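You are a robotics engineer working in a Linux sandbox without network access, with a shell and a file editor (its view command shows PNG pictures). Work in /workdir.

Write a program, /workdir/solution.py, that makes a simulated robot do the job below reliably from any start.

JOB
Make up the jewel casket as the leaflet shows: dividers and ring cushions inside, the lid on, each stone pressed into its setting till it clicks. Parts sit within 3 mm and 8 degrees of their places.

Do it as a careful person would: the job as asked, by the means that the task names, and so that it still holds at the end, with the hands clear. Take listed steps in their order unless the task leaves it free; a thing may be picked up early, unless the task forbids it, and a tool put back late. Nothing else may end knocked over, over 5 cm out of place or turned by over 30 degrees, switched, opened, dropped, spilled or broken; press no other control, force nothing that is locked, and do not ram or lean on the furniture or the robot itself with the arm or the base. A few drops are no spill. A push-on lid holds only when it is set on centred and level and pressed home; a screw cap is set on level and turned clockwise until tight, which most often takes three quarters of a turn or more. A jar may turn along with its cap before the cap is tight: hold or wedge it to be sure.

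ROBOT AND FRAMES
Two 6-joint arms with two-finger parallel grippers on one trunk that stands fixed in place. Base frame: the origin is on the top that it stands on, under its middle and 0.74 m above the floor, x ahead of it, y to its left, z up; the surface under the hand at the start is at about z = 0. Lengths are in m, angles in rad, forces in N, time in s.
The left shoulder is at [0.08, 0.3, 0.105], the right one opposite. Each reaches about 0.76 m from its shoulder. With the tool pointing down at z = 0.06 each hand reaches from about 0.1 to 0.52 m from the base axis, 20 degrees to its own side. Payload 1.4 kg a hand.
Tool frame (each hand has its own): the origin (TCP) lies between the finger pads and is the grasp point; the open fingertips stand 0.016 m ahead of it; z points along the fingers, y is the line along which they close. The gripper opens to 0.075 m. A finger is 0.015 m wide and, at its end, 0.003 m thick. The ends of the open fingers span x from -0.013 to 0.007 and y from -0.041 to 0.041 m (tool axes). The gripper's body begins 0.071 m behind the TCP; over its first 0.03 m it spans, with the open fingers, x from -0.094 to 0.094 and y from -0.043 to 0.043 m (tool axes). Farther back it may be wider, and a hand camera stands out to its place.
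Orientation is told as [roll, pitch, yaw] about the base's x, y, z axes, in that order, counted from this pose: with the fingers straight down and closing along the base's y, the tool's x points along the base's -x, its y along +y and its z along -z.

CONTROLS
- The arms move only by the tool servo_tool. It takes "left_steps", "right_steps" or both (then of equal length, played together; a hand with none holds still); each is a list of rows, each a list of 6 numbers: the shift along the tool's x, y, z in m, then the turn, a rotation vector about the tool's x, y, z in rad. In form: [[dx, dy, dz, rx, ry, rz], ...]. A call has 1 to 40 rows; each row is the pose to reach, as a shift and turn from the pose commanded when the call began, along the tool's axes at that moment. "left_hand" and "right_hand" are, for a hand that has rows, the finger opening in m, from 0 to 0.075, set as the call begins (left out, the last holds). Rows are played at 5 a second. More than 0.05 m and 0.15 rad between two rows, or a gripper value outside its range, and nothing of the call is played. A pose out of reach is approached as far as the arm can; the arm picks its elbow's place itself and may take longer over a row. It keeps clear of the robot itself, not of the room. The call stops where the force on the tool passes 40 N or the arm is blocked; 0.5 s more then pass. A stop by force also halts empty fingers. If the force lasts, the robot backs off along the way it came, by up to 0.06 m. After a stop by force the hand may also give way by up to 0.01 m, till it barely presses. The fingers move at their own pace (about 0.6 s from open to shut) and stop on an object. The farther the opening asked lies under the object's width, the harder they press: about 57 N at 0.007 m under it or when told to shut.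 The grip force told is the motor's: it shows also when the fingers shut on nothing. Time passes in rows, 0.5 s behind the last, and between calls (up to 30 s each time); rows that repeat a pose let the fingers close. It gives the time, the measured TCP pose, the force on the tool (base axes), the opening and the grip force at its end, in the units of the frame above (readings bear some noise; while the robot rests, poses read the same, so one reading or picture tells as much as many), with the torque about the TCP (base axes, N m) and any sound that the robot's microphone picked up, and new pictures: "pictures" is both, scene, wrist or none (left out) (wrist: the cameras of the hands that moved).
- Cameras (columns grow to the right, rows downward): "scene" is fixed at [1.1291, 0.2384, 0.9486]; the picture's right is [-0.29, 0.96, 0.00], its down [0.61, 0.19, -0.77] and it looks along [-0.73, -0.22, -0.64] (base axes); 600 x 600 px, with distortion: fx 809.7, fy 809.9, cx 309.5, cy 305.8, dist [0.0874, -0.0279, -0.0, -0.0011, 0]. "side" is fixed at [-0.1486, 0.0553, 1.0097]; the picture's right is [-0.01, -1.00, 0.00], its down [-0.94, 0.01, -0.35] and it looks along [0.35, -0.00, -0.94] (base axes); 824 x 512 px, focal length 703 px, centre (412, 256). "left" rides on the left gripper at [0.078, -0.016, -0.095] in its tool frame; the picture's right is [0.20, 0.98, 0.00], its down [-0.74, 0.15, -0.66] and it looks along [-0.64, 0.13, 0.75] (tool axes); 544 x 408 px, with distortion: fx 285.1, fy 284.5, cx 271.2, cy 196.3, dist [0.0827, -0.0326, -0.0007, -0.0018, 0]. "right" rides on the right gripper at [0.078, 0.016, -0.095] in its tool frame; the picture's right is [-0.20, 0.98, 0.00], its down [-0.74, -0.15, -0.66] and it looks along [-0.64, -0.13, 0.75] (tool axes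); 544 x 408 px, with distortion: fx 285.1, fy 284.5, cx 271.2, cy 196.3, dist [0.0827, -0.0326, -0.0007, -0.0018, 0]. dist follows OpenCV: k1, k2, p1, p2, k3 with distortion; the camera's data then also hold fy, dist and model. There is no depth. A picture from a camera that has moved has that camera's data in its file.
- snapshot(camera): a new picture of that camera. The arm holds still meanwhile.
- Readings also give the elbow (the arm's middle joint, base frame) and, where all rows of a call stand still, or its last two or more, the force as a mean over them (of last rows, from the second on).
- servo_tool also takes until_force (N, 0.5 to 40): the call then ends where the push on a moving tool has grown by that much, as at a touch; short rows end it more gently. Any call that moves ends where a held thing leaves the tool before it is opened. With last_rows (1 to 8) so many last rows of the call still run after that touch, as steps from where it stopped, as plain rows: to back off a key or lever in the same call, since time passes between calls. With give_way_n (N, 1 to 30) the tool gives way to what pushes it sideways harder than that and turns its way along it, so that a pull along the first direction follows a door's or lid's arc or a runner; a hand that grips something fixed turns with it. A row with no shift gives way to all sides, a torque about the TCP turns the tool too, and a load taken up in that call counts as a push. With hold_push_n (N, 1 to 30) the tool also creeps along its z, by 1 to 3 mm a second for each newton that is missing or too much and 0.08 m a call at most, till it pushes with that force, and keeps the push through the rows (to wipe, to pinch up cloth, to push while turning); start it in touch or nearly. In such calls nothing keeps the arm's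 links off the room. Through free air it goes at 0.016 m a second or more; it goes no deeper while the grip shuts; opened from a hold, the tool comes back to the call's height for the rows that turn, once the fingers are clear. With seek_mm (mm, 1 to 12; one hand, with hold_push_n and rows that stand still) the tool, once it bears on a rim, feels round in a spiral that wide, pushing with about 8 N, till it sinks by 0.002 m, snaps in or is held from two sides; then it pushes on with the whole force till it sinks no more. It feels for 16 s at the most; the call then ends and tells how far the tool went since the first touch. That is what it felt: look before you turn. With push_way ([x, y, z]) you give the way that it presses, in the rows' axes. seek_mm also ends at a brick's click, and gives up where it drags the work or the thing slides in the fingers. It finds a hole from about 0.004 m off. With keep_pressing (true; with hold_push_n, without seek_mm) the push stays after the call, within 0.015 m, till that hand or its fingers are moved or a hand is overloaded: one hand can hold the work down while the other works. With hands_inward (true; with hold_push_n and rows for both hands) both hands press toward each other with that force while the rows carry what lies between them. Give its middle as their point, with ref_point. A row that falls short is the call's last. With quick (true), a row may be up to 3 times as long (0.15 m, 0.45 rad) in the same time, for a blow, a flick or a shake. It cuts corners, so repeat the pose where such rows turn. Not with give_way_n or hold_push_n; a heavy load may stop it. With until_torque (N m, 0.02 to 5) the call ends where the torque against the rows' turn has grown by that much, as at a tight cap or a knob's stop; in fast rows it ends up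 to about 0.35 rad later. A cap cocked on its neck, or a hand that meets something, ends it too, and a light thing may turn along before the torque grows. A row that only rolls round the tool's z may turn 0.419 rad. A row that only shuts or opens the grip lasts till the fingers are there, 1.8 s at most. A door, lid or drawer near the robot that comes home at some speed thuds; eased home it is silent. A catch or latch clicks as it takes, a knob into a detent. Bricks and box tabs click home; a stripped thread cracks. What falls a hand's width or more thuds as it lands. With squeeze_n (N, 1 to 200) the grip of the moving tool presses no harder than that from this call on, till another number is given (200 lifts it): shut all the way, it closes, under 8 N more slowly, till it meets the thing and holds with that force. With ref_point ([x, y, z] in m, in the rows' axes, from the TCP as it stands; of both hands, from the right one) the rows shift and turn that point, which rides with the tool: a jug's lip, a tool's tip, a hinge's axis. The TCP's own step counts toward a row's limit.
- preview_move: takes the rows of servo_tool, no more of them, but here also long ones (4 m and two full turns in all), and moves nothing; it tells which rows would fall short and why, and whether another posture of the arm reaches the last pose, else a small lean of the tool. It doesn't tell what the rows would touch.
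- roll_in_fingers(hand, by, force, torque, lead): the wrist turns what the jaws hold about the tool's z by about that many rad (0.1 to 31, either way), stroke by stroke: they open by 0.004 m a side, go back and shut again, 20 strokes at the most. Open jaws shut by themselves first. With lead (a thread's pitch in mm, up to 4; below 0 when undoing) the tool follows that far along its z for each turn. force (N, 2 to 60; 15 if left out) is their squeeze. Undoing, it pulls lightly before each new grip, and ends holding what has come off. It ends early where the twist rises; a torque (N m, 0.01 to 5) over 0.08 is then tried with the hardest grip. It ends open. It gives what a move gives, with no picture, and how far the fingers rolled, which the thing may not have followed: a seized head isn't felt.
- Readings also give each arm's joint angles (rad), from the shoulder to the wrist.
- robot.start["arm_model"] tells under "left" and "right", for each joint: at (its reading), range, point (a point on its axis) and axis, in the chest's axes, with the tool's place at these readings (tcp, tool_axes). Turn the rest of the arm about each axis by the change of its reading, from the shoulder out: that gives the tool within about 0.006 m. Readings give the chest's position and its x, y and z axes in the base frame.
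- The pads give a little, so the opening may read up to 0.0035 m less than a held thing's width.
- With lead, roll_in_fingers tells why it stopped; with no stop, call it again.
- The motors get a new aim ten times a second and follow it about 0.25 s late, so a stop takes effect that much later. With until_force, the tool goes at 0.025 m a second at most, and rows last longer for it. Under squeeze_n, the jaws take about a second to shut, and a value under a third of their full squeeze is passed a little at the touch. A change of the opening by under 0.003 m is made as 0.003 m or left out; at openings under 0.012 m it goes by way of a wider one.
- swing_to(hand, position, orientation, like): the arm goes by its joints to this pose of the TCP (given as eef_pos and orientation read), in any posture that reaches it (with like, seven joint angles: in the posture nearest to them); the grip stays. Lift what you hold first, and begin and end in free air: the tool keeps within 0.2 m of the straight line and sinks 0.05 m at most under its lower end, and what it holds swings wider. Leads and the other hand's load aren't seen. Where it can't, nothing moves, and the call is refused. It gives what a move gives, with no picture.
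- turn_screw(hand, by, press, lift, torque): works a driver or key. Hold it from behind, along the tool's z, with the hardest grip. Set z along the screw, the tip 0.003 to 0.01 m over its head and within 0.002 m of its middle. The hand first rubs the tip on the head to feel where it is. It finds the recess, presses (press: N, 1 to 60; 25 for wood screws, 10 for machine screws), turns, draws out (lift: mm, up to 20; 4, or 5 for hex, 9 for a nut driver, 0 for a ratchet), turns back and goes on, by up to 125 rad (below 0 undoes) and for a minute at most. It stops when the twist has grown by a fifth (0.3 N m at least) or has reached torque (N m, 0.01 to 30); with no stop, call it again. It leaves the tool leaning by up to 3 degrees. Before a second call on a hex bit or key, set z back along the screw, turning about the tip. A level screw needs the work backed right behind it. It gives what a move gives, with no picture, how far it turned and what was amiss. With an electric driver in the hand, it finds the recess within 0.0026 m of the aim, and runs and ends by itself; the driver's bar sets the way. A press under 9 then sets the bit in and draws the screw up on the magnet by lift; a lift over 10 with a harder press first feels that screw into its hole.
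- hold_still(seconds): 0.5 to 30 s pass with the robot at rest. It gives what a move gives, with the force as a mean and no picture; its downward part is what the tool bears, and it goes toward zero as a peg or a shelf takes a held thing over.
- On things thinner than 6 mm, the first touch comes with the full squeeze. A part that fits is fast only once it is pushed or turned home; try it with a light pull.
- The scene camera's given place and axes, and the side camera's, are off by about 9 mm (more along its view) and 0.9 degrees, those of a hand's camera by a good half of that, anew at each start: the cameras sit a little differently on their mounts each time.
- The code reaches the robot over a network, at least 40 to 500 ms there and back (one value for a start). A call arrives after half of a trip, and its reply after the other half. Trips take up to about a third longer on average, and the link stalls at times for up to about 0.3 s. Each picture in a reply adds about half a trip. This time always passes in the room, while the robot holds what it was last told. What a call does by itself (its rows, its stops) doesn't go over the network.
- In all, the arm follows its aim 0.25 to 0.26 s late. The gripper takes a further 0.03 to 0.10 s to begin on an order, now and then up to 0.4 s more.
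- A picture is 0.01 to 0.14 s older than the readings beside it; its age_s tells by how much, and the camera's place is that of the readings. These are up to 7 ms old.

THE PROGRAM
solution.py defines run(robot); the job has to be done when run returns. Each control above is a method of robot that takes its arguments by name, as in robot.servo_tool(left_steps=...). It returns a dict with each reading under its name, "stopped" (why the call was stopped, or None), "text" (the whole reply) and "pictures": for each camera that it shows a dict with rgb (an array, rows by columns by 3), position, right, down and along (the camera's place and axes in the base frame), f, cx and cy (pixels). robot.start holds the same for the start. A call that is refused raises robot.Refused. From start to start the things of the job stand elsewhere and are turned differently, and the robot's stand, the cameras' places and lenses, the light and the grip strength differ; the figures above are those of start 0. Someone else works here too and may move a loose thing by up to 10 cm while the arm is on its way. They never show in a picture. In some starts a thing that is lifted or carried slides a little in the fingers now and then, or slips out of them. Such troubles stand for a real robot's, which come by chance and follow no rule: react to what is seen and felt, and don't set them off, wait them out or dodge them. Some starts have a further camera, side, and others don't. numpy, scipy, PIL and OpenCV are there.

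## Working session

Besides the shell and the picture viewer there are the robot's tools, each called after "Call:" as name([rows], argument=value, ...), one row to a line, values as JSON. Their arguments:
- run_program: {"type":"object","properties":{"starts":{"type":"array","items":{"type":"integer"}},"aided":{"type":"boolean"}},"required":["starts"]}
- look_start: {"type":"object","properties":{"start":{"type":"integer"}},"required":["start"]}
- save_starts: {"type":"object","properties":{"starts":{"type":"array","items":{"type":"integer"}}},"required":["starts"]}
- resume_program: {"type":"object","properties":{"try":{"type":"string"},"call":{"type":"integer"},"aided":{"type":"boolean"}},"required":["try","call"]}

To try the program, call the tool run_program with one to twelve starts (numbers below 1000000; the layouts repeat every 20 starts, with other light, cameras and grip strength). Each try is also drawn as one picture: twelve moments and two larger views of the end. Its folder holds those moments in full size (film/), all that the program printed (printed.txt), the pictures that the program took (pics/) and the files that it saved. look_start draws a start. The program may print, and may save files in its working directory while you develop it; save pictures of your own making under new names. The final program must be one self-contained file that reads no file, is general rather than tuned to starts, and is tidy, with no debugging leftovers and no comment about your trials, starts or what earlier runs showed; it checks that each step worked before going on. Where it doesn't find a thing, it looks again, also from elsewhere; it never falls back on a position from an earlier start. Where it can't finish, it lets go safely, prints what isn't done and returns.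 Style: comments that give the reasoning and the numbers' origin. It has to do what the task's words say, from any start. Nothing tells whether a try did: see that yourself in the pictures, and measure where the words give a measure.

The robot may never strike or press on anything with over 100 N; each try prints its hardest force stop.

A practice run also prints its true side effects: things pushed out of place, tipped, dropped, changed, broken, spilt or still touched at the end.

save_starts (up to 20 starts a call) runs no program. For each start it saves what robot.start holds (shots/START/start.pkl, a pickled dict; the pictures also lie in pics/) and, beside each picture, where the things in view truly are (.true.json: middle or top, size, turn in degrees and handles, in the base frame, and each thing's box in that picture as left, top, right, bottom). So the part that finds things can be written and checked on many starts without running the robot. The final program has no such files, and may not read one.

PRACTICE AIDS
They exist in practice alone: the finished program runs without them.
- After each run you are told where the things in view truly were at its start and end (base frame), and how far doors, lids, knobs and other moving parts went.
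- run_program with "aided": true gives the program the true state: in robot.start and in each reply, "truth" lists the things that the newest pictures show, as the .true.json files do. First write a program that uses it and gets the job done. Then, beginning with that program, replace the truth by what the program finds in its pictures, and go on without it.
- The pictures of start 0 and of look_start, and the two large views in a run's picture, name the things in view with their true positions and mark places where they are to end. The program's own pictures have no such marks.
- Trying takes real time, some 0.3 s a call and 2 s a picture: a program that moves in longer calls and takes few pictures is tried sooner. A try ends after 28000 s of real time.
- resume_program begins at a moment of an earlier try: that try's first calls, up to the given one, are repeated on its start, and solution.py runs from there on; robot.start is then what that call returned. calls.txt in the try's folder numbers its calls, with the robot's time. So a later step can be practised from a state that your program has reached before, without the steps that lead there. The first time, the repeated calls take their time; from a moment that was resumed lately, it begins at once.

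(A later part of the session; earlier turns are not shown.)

View /workdir/tmp/m.png

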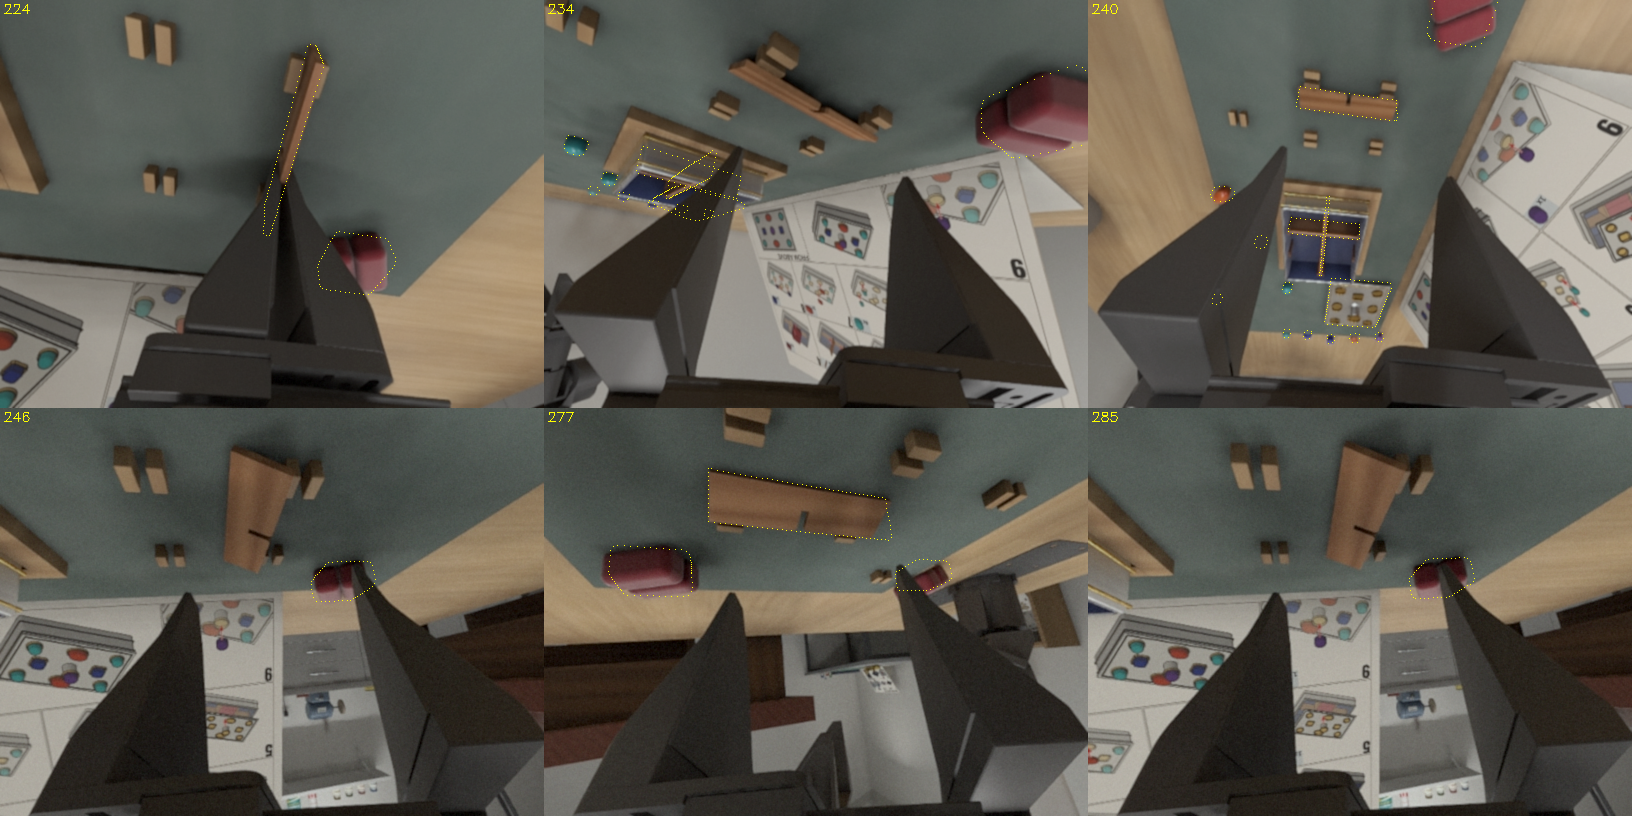

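```bash
cd /workdir && cat src/20_vision.py; sed -n 75,103p src/40_arm.py
```

```text
# ---------------------------------------------------------------- pictures

def log_ratio(rgb, first, second):
    """Colour ratios do not change with shade. The 6 keeps the grain of dark pixels small."""
    return np.log((rgb[..., first] + 6) / (rgb[..., second] + 6))


def redness(rgb):
    return log_ratio(rgb, 0, 1)


def blueness(rgb):
    return log_ratio(rgb, 2, 1)


def is_mat(rgb):
    return (redness(rgb) < 0.02) & (redness(rgb) > -0.3) & (np.abs(blueness(rgb) + 0.06) < 0.2)


# For each cue: a measure that drops from inside an outline to outside, the least drop that
# counts as an edge, and a test of the colours found inside and outside.
CUES = {
    'mat': (lambda c: -redness(c), 0.1, lambda i, o: is_mat(i) & (redness(o) > 0.1)),
    'wood': (redness, 0.1, lambda i, o: is_mat(o) & (redness(i) > 0.1)),
    'lining': (lambda c: -c[..., 0] / 100, 0.15, lambda i, o: blueness(i) > 0.1),
    'rib': (lambda c: log_ratio(c, 0, 2), 0.12, lambda i, o: blueness(o) > 0.05),
    'finger': (lambda c: -np.log(c.mean(-1) + 6), 0.2, lambda i, o: i.mean(-1) < 130),
    'gold': (lambda c: -blueness(c) + redness(c) / 2, 0.1, lambda i, o: blueness(i) < -0.1),
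    'divider': (lambda c: log_ratio(c, 0, 2), 0.15, lambda i, o: redness(i) > 0.15),
}


class View:
    """A picture from a hand's camera, with its lens and its pose in the bench frame."""

    def __init__(self, picture, gain):
        self.rgb = picture['rgb'].astype(np.float32) * gain.astype(np.float32)
        self.focal = np.array([picture['f'], picture.get('fy', picture['f'])])
        self.centre = np.array([picture['cx'], picture['cy']])
        self.dist = np.asarray(picture.get('dist', np.zeros(5)), float)
        self.camera = np.eye(4)
        self.blocked = np.zeros(self.rgb.shape[:2], np.uint8)
        self.blobs = {}  # by colour, filled when first asked for

    @property
    def eye(self):
        return self.camera[:3, 3]

    def project(self, points):
        """Pixels of points, by OpenCV's lens model. Points far outside the view stay outside."""
        local = (np.asarray(points, float) - self.eye) @ self.camera[:3, :3]
        xy = local[..., :2] / np.maximum(local[..., 2:], 1e-3)
        x, y = xy[..., 0], xy[..., 1]
        k1, k2, p1, p2 = self.dist[:4]
        r2 = np.minimum(x * x + y * y, 2.0)
        radial = 1 + k1 * r2 + k2 * r2 * r2
        near = r2 < 2.0
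        bent = np.stack([x * radial + near * (2 * p1 * x * y + p2 * (r2 + 2 * x * x)),
                         y * radial + near * (2 * p2 * x * y + p1 * (r2 + 2 * y * y))], -1)
        return np.clip(bent * self.focal + self.centre, -5000, 5000)

    def rays(self, pixels):
        """The directions in which the pixels look."""
        bent = ((np.asarray(pixels, float) - self.centre) / self.focal).reshape(-1, 1, 2)
        xy = cv2.undistortPoints(bent, np.eye(3), self.dist)[:, 0]
        return unit(np.c_[xy, np.ones(len(xy))] @ self.camera[:3, :3].T)

    def shows(self, pixels, border=4):
        """Which pixels lie in the picture and clear of the hand and of what it holds."""
        rows, columns = self.blocked.shape
        u, v = np.round(pixels[..., 0]).astype(int), np.round(pixels[..., 1]).astype(int)
        inside = (u >= border) & (u < columns - border) & (v >= border) & (v < rows - border)
        return inside & (self.blocked[np.clip(v, 0, rows - 1), np.clip(u, 0, columns - 1)] == 0)

    def without(self, shapes, margin=4):
        """The same view with some convex shapes blocked out, and a margin of pixels round them."""
        other = copy.copy(self)
        other.blocked, other.blobs = self.blocked.copy(), {}
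        for corners in shapes:
            hull = cv2.convexHull(np.round(self.project(corners)).astype(np.int32))
            cv2.fillConvexPoly(other.blocked, hull, 1)
            cv2.polylines(other.blocked, [hull], True, 1, 2 * margin)
        return other

    def sample(self, pixels):
        return cv2.remap(self.rgb, pixels.astype(np.float32), None, cv2.INTER_LINEAR,
                         borderMode=cv2.BORDER_REPLICATE)

    def plan(self, height, centre, half, step):
        """The picture laid on a level plane: colours, where they are valid, and their places."""
        xs, ys = (centre[k] + np.arange(-half[k], half[k], step) for k in (0, 1))
        points = np.stack([*np.meshgrid(xs, ys, indexing='ij'),
                           np.full((len(xs), len(ys)), height)], -1)
        pixels = self.project(points)
        return self.sample(pixels), self.shows(pixels), points


def outline(corners, eye, spacing):
    """Points along the outline of a convex solid, a given angle apart as seen from the eye,
    and the outline's direction at each."""
    rays = corners - eye
    axis = unit(rays.mean(0))
    if (unit(rays) @ axis).min() < 0.2:  # a wide flat solid right under the eye
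        axis = -UP
    across = unit(np.cross(axis, (0.36, 0.48, 0.8)))
    depth = np.maximum(rays @ axis, 1e-3)
    image = np.c_[rays @ across, rays @ np.cross(axis, across)] / depth[:, None]
    order = cv2.convexHull((image * 1000).astype(np.float32), returnPoints=False)[:, 0]
    start = corners[order]
    edge = np.roll(start, -1, 0) - start
    angle = np.linalg.norm(edge, axis=1) / np.linalg.norm(start + edge / 2 - eye, axis=1)
    travelled = np.r_[0, np.cumsum(angle)]
    marks = np.arange(spacing / 2, travelled[-1], spacing)
    k = np.searchsorted(travelled, marks) - 1
    return start[k] + edge[k] * ((marks - travelled[k]) / angle[k])[:, None], unit(edge[k])


def find_edges(view, cue, pixels, normals, reach):
    """How far along each normal the cue's edge lies, in pixels, and where one was found."""
    measure, least, plausible = CUES[cue]
    steps = np.arange(-reach - 3, reach + 3.01, 0.5)
    line = pixels[:, None] + normals[:, None] * steps[:, None]
    along = normals[:, None, ::-1] * (1, -1)
    colours = sum(view.sample(line + along * k) for k in (-1, 0, 1)) / 3
    kernel = np.array([[1, 2, 2, 1, 0, -1, -2, -2, -1]]) / 6
    drop = cv2.filter2D(measure(colours).astype(np.float32), -1, kernel)[:, 6:-6]
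    steps = steps[6:-6]
    best = (drop * (1 - 0.4 * (steps / (reach + 1)) ** 2)).argmax(1)
    index = np.arange(len(pixels))
    window = colours[index[:, None], best[:, None] + np.arange(13)]
    inner, outer = window[:, 1:4].mean(1), window[:, -4:-1].mean(1)
    # Blur mixes colours linearly, so the exact place is where their difference changes fastest.
    # Most of the common brightness is left out of it, since shadows lie along many edges.
    common = unit(unit(inner) + unit(outer))
    contrast = inner - outer - 0.7 * common * ((inner - outer) * common).sum(1, keepdims=True)
    slope = np.maximum(-np.diff((window * contrast[:, None]).sum(2)), 0) ** 2
    slope *= np.hanning(14)[1:-1]
    offset = steps[best] + slope @ (np.arange(12) - 5.5) / 2 / (slope.sum(1) + 1e-9)
    found = (drop[index, best] > least) & (best > 0) & (best < len(steps) - 1)
    return offset, found & plausible(inner, outer)


def match_outline(view, solids, place, reach, hidden=None):
    """Matches the outlines of solids at a place. Gives the model's points, the pixels and normals
    of the edges found for them, and how many points were looked for."""
    eye = apply(inverse(place), view.eye)
    found, sought = [], 0
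    for solid in solids:
        if solid.fine and reach > 4:
            continue
        size = np.ptp(solid.corners, axis=0).max()
        points, ways = outline(solid.corners, eye, (2.5 if size < 0.05 else 5) / view.focal[0])
        pixels = view.project(apply(place, points))
        keep = view.shows(pixels) & (np.linalg.norm(points - eye, axis=1) < solid.sight)
        if hidden is not None and keep.any():
            keep &= ~hidden(points, eye, solid)
        if not keep.any():
            continue
        points, ways, pixels = points[keep], ways[keep], pixels[keep]
        normals = unit(view.project(apply(place, points + ways * 1e-4)) - pixels)[:, ::-1] * (1, -1)
        inward = view.project(apply(place, points + (solid.corners.mean(0) - points) * 1e-3))
        normals *= -np.sign(((inward - pixels) * normals).sum(1, keepdims=True))
        offset, good = find_edges(view, solid.cue, pixels, normals, reach)
        good &= view.shows(pixels + normals * offset[:, None])
        found.append((points[good], (pixels + normals * offset[:, None])[good], normals[good]))
        sought += len(points)
    if not found:
        return np.zeros((0, 3)), np.zeros((0, 2)), np.zeros((0, 2)), 0
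    return (*(np.concatenate(column) for column in zip(*found)), sought)


class Fit:
    """The pose that lays the outlines of some solids on the edges in one or more views.

    The guess counts as a measurement with the given covariance. The search narrows from round
    to round (reaches, in pixels). With slack, each view may be off by about that distance.
    Results: place, with its covariance; count, the number of points within a pixel of their edge;
    share, their part of all points looked for; quality, the same weighted by how near they are.
    """

    EDGE_NOISE = 0.8  # pixels; thrice the scatter, since neighbouring points err alike

    def __init__(self, views, solids, guess, covariance, reaches, hidden=None, slack=0.0):
        size = 6 + 3 * len(views)
        prior = np.eye(size) / max(slack, 1e-6) ** 2
        prior[:6, :6] = np.linalg.inv(covariance)
        self.place, shifts = guess, np.zeros((len(views), 3))
        for reach in reaches:
            matches = [match_outline(view, solids, pose(shift) @ self.place, reach, hidden)
                       for view, shift in zip(views, shifts)]
            for _ in range(3):
                normal, gradient, errors = np.zeros((size, size)), np.zeros(size), []
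                for k, (view, match) in enumerate(zip(views, matches)):
                    error, slope = self._linearise(view, pose(shifts[k]) @ self.place, *match[:3])
                    rows = np.zeros((len(error), size))
                    rows[:, :6] = slope
                    rows[:, 6 + 3 * k:9 + 3 * k] = slope[:, :3] @ self.place[:3, :3].T
                    weight = 1 / (1 + (error / (reach / 3)) ** 2) ** 2 / self.EDGE_NOISE ** 2
                    normal += rows.T @ (rows * weight[:, None])
                    gradient += rows.T @ (weight * error)
                    errors.append(error)
                state = np.r_[to_twist(inverse(guess) @ self.place), shifts.ravel()]
                step = -np.linalg.solve(normal + prior, gradient + prior @ state)
                self.place = self.place @ from_twist(step[:6])
                shifts = shifts + step[6:].reshape(-1, 3)
        errors = np.abs(np.concatenate(errors))
        self.shifts = shifts
        self.covariance = np.linalg.inv(normal + prior)[:6, :6]
        sought = max(sum(match[3] for match in matches), 1)
        self.count = int((errors < 1).sum())
        self.share = self.count / sought
        self.quality = np.exp(-(errors / 0.7) ** 2).sum() / sought

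    @staticmethod
    def _linearise(view, place, points, pixels, normals):
        """Each point's distance from its edge, and how that changes with a twist of the place."""
        world = apply(place, points)
        at = view.project(world)
        pull = np.stack([((view.project(world + 1e-5 * axis) - at) * normals).sum(1) / 1e-5
                         for axis in place[:3, :3].T], 1)
        return ((at - pixels) * normals).sum(1), np.c_[pull, np.cross(points, pull)]


def hidden_on_bench(points, eye, solid):
    """The casket hides what lies behind it; its ribs show only through its opening."""
    if solid.cue == 'rib':
        share = (RIM_TOP - points[:, 2:]) / (eye[2] - points[:, 2:])
        return (np.abs(points + (eye - points) * share)[:, :2] > (41 * MM, 63 * MM)).any(1)
    if solid.corners[:, 2].max() > RIM_TOP - 1.5 * MM:
        return np.zeros(len(points), bool)
    return CASKET_BOX.hides(points, eye)


def hidden_on_fingers(points, eye, solid):
    """Only the fingers' long edges and tips are outlines, not the joints between the solids."""
    joints = np.array([z for z, _ in FINGER_SECTIONS[1:]]) * MM
    return (np.abs(points[:, 2:] - joints) < 1.5 * MM).any(1) | (points[:, 2] < -40 * MM)


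def best_pattern_match(field, valid, pattern_at, yaws):
    """Slides turned patterns over a plan. Gives the best sum, its cell and its yaw."""
    field = np.where(valid, field, 0).astype(np.float32)
    best = (-np.inf, None, None)
    for yaw in yaws:
        score = cv2.filter2D(field, -1, pattern_at(yaw), borderType=cv2.BORDER_CONSTANT)
        cell = np.unravel_index(score.argmax(), score.shape)
        best = max(best, (float(score[cell]), cell, yaw), key=lambda entry: entry[0])
    return best


def turned_grid(half, step, yaw):
    """The cells of a square pattern, in the axes of a thing turned by yaw."""
    ticks = np.arange(-round(half / step), round(half / step) + 1) * step
    x, y = np.meshgrid(ticks, ticks, indexing='ij')
    return x * np.cos(yaw) + y * np.sin(yaw), y * np.cos(yaw) - x * np.sin(yaw)


def is_lining(rgb):
    return (blueness(rgb) > 0.22) & (redness(rgb) < 0.05) & (redness(rgb) > -0.45)


def spot_casket(view, centre):
    """Where the blue inside of the casket lies in a view: its pose and the share of it seen."""
    step = 3 * MM
    colours, valid, points = view.plan(RIM_TOP, centre, (0.25, 0.45), step)

    def pattern(yaw):
        x, y = turned_grid(0.095, step, yaw)
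        distance = np.maximum(np.abs(x) - 43 * MM, np.abs(y) - 65 * MM)
        return np.where(distance < 0, 1, np.where(distance < 15 * MM, -1, 0)).astype(np.float32)

    _, cell, yaw = best_pattern_match(is_lining(colours) - 0.3, valid, pattern,
                                      np.arange(-32, 33, 4) * DEG)
    x, y = turned_grid(0.095, step, yaw)
    inside = ((np.abs(x) < 43 * MM) & (np.abs(y) < 65 * MM)).astype(np.float32)
    blue = cv2.filter2D((is_lining(colours) & valid).astype(np.float32), -1, inside / inside.sum())
    return flat(*points[cell][:2], 0, yaw), blue[cell]


def spot_leaflet(views):
    """The pose of the leaflet's foot: a line of its width with wood before it and paper behind."""
    step, wood = 2 * MM, 0
    for view in views:
        colours, valid, points = view.plan(0, (0.19, 0), (0.07, 0.42), step)
        valid &= (length(points - view.eye) < 0.5) & ~CASKET_BOX.hides(points, view.eye)
        wood = wood + valid * np.clip((log_ratio(colours, 0, 2) - 0.28) / 0.12, -1, 1)

    def pattern(yaw):
        x, y = turned_grid(0.235, step, yaw)
        paper = (x > 0) & (np.abs(y) < LEAFLET_HALF)
        return (np.where(paper, -1, 1) * (np.abs(x) < 8 * MM)).astype(np.float32)

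    _, cell, yaw = best_pattern_match(wood, True, pattern, np.arange(-15, 15.1, 1) * DEG)
    return flat(*points[cell][:2], 0, yaw)
    @property
    def clicked(self):
        """Whether a stone has snapped into its setting, and has not popped out again since."""
        return self.heard.rfind('snap') > self.heard.rfind('pop')

    @property
    def foot(self):
        """Where the arm's first axis stands."""
        return apply(self.calibration.ends()[0], self.chain.points[0]) * (1, 1, 0)

    def hand(self, gap=WIDE_OPEN):
        return np.vstack([hand_points(gap), HAND_CAMERA + self.mount[:3, 3]])

    # ------------------------------------------------------------ postures

    def reach(self, tools, gap=WIDE_OPEN):
        """Readings for some poses, the least that a joint can still turn there, and the room
        between the hand and either arm."""
        angles, margins = self.calibration.angles_for(tools)
        room = self.chain.apart(angles)
        near = (margins > 0) & (length((tools[:, :3, 3] - self.foot)[:, :2]) < 0.24)
        own = self.chain.room(angles[near], hand_points(gap), self.stated_lens)
        room[near] = np.minimum(room[near], own)
        return angles, margins, room

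    def room_at(self, tool, gap):
        """How much nearer to its own base than a pose the robot would let the hand go, up to
        4 mm. Where the estimate leaves a doubt, the robot is asked. Its preview takes the present
        sag and opening of the hand, so it only tells from near by and with about that gap."""
```

```bash
cd /workdir && cat src/30_model.py; cat dev/logtail.py dev/build.sh dev/x9.py
```

```text
# ---------------------------------------------------------------- the arm's model

JOINTS = [0, 1, 3, 4, 5, 6]  # the readings list seven; the third does not exist on this arm
TOOL_DOWN = np.diag([-1.0, 1.0, -1.0])  # the tool's axes at roll, pitch and yaw 0


def tool_pose(position, yaw=0.0, pitch=0.0, roll=0.0):
    matrix = pose(position)
    matrix[:3, :3] = Rotation.from_euler('xyz', (roll, pitch, yaw)).as_matrix() @ TOOL_DOWN
    return matrix


class Chain:
    """An arm's nominal kinematics in the base frame, from robot.start['arm_model']."""

    def __init__(self, model, chest):
        self.axes = unit(np.array(model['axis'], float)[JOINTS])
        self.points = np.array(model['point'], float)[JOINTS] + chest
        self.zero = np.array(model['at'], float)[JOINTS]
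        self.limits = np.array(model['range'], float)[JOINTS]
        self.tool = pose(np.array(model['tcp']) + chest)
        self.tool[:3, :3] = Rotation.from_matrix(np.array(model['tool_axes']).T).as_matrix()

    def forward(self, angles):
        """The tool's pose, and each joint's axis and a point on it."""
        turns = pose(self.points, (angles - self.zero)[..., None] * self.axes) @ pose(-self.points)
        for k in range(1, 6):
            turns[..., k, :, :] = turns[..., k - 1, :, :] @ turns[..., k, :, :]
        axes = (turns[..., :3, :3] @ self.axes[..., None])[..., 0]
        points = (turns[..., :3, :3] @ self.points[..., None])[..., 0] + turns[..., :3, 3]
        return turns[..., 5, :, :] @ self.tool, axes, points

    def jacobian(self, angles):
        """The tool's pose, and how its shift and turn in the base frame follow each joint."""
        tool, axes, points = self.forward(angles)
        shifts = np.cross(axes, tool[..., None, :3, 3] - points)
        return tool, np.concatenate([shifts, axes], -1).swapaxes(-1, -2)

    def solve(self, targets, seed=None):
        """Joint angles for tool poses, elbow up and whatever the limits, and which were found."""
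        shape, targets = targets.shape[:-2], targets.reshape(-1, 4, 4)
        angles = self._seed(targets) if seed is None else np.tile(seed, (len(targets), 1))
        unsolved = np.arange(len(targets))
        for _ in range(20):
            tool, slope = self.jacobian(angles[unsolved])
            error = to_twist(targets[unsolved] @ inverse(tool))
            error[:, :3] = targets[unsolved, :3, 3] - tool[:, :3, 3]
            back = slope.swapaxes(1, 2)
            step = np.linalg.solve(back @ slope + 1e-5 * np.eye(6), back @ error[..., None])[..., 0]
            angles[unsolved] += step / np.maximum(np.abs(step).max(1, keepdims=True) / 0.4, 1)
            unsolved = unsolved[np.abs(error).max(1) > 1e-4]
            if not len(unsolved):
                break
        found = ~np.isin(np.arange(len(targets)), unsolved)
        return angles.reshape(shape + (6,)), found.reshape(shape)

    def _seed(self, targets):
        """A half-bent arm that points at the wrist's place, with the hand rolled to suit."""
        wrist = apply(targets, (-0.044, 0, -0.2)) - self.points[0]
        bearing = np.arctan2(wrist[:, 1], wrist[:, 0])
        roll = (yaw_of(targets[:, :3, :3] @ TOOL_DOWN) - bearing + np.pi) % (2 * np.pi) - np.pi
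        angles = np.tile([0, 0.3, 1.6, 1.2, np.pi / 2, 0], (len(targets), 1))
        angles[:, 0] = bearing * np.sign(self.axes[0, 2])
        angles[:, 5] = roll * np.sign(self.axes[5, 2])
        return angles

    def room(self, angles, skin, lens):
        """How far some points of the hand and its camera stay from the arm's own base plate,
        shoulder and upper arm. The robot ends a move where they would meet; the sizes are fitted
        to where preview_move says so, within about 6 mm."""
        tool, _, points = self.forward(angles)
        plate = self.points[0] * (1, 1, 0) + np.array([(0, -78, 22), (0, 78, 22)]) * MM
        shoulder, elbow = points[..., 1:2, :], points[..., 2:3, :]
        hand = apply(tool, np.vstack([skin, lens + np.array([4, 0, -15]) * MM]))
        thickness = np.r_[np.zeros(len(skin)), 19 * MM]
        return np.min([(distance_to_segment(hand, start, end) - thickness).min(-1) - radius * MM
                       for start, end, radius in ((*plate, 45), (shoulder, shoulder, 50),
                                                  (shoulder, elbow, 34))], 0)

    def apart(self, angles):
        """How much further than needed wrist and TCP stay from the other arm's first axis. The
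        robot ends a move at about 0.11 m from the upper arm that stands there."""
        tool, _, points = self.forward(angles)
        spots = np.concatenate([points[..., 3:, :], tool[..., None, :3, 3]], -2)
        return length(spots[..., :2] - self.points[0, :2] * (1, -1)).min(-1) - 0.13

    def load(self, angles):
        """The torque of the arm's own weight about each joint, from rough link masses in kg."""
        tool, axes, points = self.forward(angles)
        shoulder, elbow, pitch, yaw, roll = np.moveaxis(points, -2, 0)[1:]
        masses = [(1.15, (shoulder + elbow) / 2), (0.7, (elbow + pitch) / 2), (0.45, yaw),
                  (0.37, roll), (0.75, apply(tool, (-0.035, 0, -0.1)))]
        torque = np.zeros(np.shape(angles))
        for link, (mass, middle) in enumerate(masses, start=2):
            moment = np.cross(middle[..., None, :] - points[..., :link, :], -9.81 * mass * UP)
            torque[..., :link] += (axes[..., :link, :] * moment).sum(-1)
        return torque


class Calibration:
    """A Kalman filter for where the hand truly is, given the joint readings.

    Its 28 states are errors of: the arm's base (a twist), the joints' zeros, the hand on its
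    flange (a twist), the stiffness of four joints, and what else holds only near the present
    posture. The spreads and the two tables below come from fitting these states to views of
    the bench; they leave about 0.4 mm and 0.1 degrees.
    """

    BASE, ZEROS, FLANGE, FLEX, LOCAL = (slice(0, 6), slice(6, 12), slice(12, 18), slice(18, 22),
                                        slice(22, 28))
    FLEX_PER_NM = np.array([0, 0.07, 0.06, 0.48, 0.28, 0]) * DEG
    BACKLASH = np.array([0.1, 0.02, 0.01, 0.02, 0.05, 0.06]) * DEG
    LOCAL_SPREAD = np.array([0.08, 0.06, 0.08, 0.12, 0.12, 0.15]) * DEG

    def __init__(self, chain):
        self.chain = chain
        self.base = np.eye(4)
        self.state = np.zeros(28)
        self.covariance = np.diag(np.r_[
            np.array([30, 30, 5]) * MM, np.array([0.3, 0.7, 6]) * DEG,
            np.array([0.6, 0.9, 0.9, 2.5, 2.0, 2.2]) * DEG,
            np.array([0.6, 0.8, 1.0]) * MM, np.full(3, 0.3 * DEG),
            np.array([0.04, 0.1, 0.2, 0.25]) * DEG, self.LOCAL_SPREAD] ** 2)
        self.sense = np.zeros(6)  # the side of its backlash that each joint last drove on

    def travel(self, change):
        """The further the joints have turned, the less of the local errors still holds."""
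        self.sense = np.clip(self.sense + change / 0.003, -1, 1)
        keep = np.ones(28)
        keep[self.LOCAL] = np.exp(-np.linalg.norm(change) / 0.8 - 0.01)
        self.state *= keep
        self.covariance *= np.outer(keep, keep)
        self.covariance[self.LOCAL, self.LOCAL] += np.diag(
            (1 - keep[self.LOCAL] ** 2) * self.LOCAL_SPREAD ** 2)

    def _joint_errors(self, angles):
        flex = self.FLEX_PER_NM + np.r_[0, self.state[self.FLEX], 0]
        return (self.state[self.ZEROS] + self.state[self.LOCAL] - self.BACKLASH * self.sense
                + flex * self.chain.load(angles))

    def ends(self):
        return self.base @ from_twist(self.state[self.BASE]), from_twist(self.state[self.FLANGE])

    def tool(self, angles):
        """The true pose of the tool in the bench frame at these readings."""
        base, flange = self.ends()
        return base @ self.chain.forward(angles + self._joint_errors(angles))[0] @ flange

    def limits(self):
        """The lowest and the highest readings. The stated range binds both the readings, which
        the robot will not command beyond it, and the true angles, which meet a stop there."""
        low, high = self.chain.limits.T
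        return low - np.minimum(self.state[self.ZEROS], 0), high - np.maximum(self.state[self.ZEROS], 0)

    def margin(self, angles):
        low, high = self.limits()
        return np.minimum(angles - low, high - angles).min(-1)

    def angles_for(self, targets, seed=None):
        """The readings at which the tool truly has these poses, and how far the joints then are
        from their ends (-1 for a pose that is too far away)."""
        base, flange = self.ends()
        angles, found = self.chain.solve(inverse(base) @ targets @ inverse(flange), seed)
        angles = angles - self._joint_errors(angles - self.state[self.ZEROS])
        return angles, np.where(found, self.margin(angles), -1.0)

    def _slope(self, angles):
        """How each state moves the hand, as a twist in the bench frame."""
        base, _ = self.ends()
        tool, axes, points = self.chain.forward(angles + self._joint_errors(angles))
        joints = carry_twist(base) @ np.r_[np.cross(points, axes).T, axes.T]
        return np.hstack([carry_twist(base), joints, carry_twist(base @ tool),
                          (joints * self.chain.load(angles))[:, 1:5], joints])

    def doubt(self, angles):
        """The covariance of the hand's pose, as a twist in the bench frame."""
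        slope = self._slope(angles)
        return slope @ self.covariance @ slope.T

    def correct(self, angles, fit):
        """Takes in a fit of the bench that was made with the doubt above as its covariance.

        Where the bench seems shifted one way, the hand is off the other way. The fit has
        already weighed the picture against the prediction, so its result is passed on to the
        states in full.
        """
        slope = self._slope(angles)
        doubt = slope @ self.covariance @ slope.T
        gain = self.covariance @ slope.T @ np.linalg.inv(doubt)
        self.state -= gain @ to_twist(fit.place)
        self.covariance -= gain @ (doubt - fit.covariance) @ gain.T


import pickle, traceback, time
class Logged:
    def __init__(s,r): s.r=r; s.start=r.start; s.Refused=r.Refused; s.log=[('start',{},r.start,'')]; s.tag=''; s.truth=r.start.get('truth')
    def __getattr__(s,n):
        def f(**k):
            o=getattr(s.r,n)(**k); s.log.append((n,k,o,s.tag))
            if o.get('pictures') and 'truth' in o: s.truth=o['truth']
            return o
        return f
np.set_printoptions(suppress=True,linewidth=200,precision=2)
def run(robot):
    global LOG
    LOG=Logged(robot); t=time.process_time()
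    try: experiment(LOG)
    except Exception: print(traceback.format_exc()[-1500:])
    print('calls',len(LOG.log),'pics',sum(len(l[2].get('pictures') or ()) for l in LOG.log),'cpu %.0f'%(time.process_time()-t))
    pickle.dump(LOG.log,open('log.pkl','wb'))
#!/bin/bash
# usage: build.sh [dev tail file]; none -> final
cd /workdir
if [ -z "$1" ]; then cat src/[0-9]*.py | grep -v '  #D$' > solution.py; else cat src/[0-9]*.py dev/trace.py dev/$1.py > solution.py; fi
python3 -m py_compile solution.py && wc -l solution.py
# every stone and cushion is dropped once somewhere on its way
def experiment(robot):
    rng=np.random.default_rng(int(abs(robot.start['right_eef_pos'][0])*1e6))
    send=Arm.send; done=set(); S={'n':None}; J=[]
    init=Job.__init__
    def keep(s,r): init(s,r); J.append(s)
    Job.__init__=keep
    def faulty(s,rows,gap=None,**o):
        p=s.load
        if p is not None and p.kind not in DIVIDERS:
            key=(p.kind.name,len(J[0].bench.free_seats(p.kind)))
            if key not in done:
                if S['n'] is None: S['n']=rng.integers(1,6)
                S['n']-=1
                if S['n']<0:
                    S['n']=None; done.add(key)
                    rows=np.array(rows)[:rng.integers(1,len(rows)+1)]
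                    send(s,rows); send(s,np.zeros((1,6)),s.load_gap+.008,squeeze_n=200); s.aim=s.angles
                    print('drop',p.kind.name,np.round(s.tool[:3,3]*1e3))
                    s.unload(); raise Slip('dropped (fitted)')
        return send(s,rows,gap,**o)
    Arm.send=faulty
    _run(robot)
```

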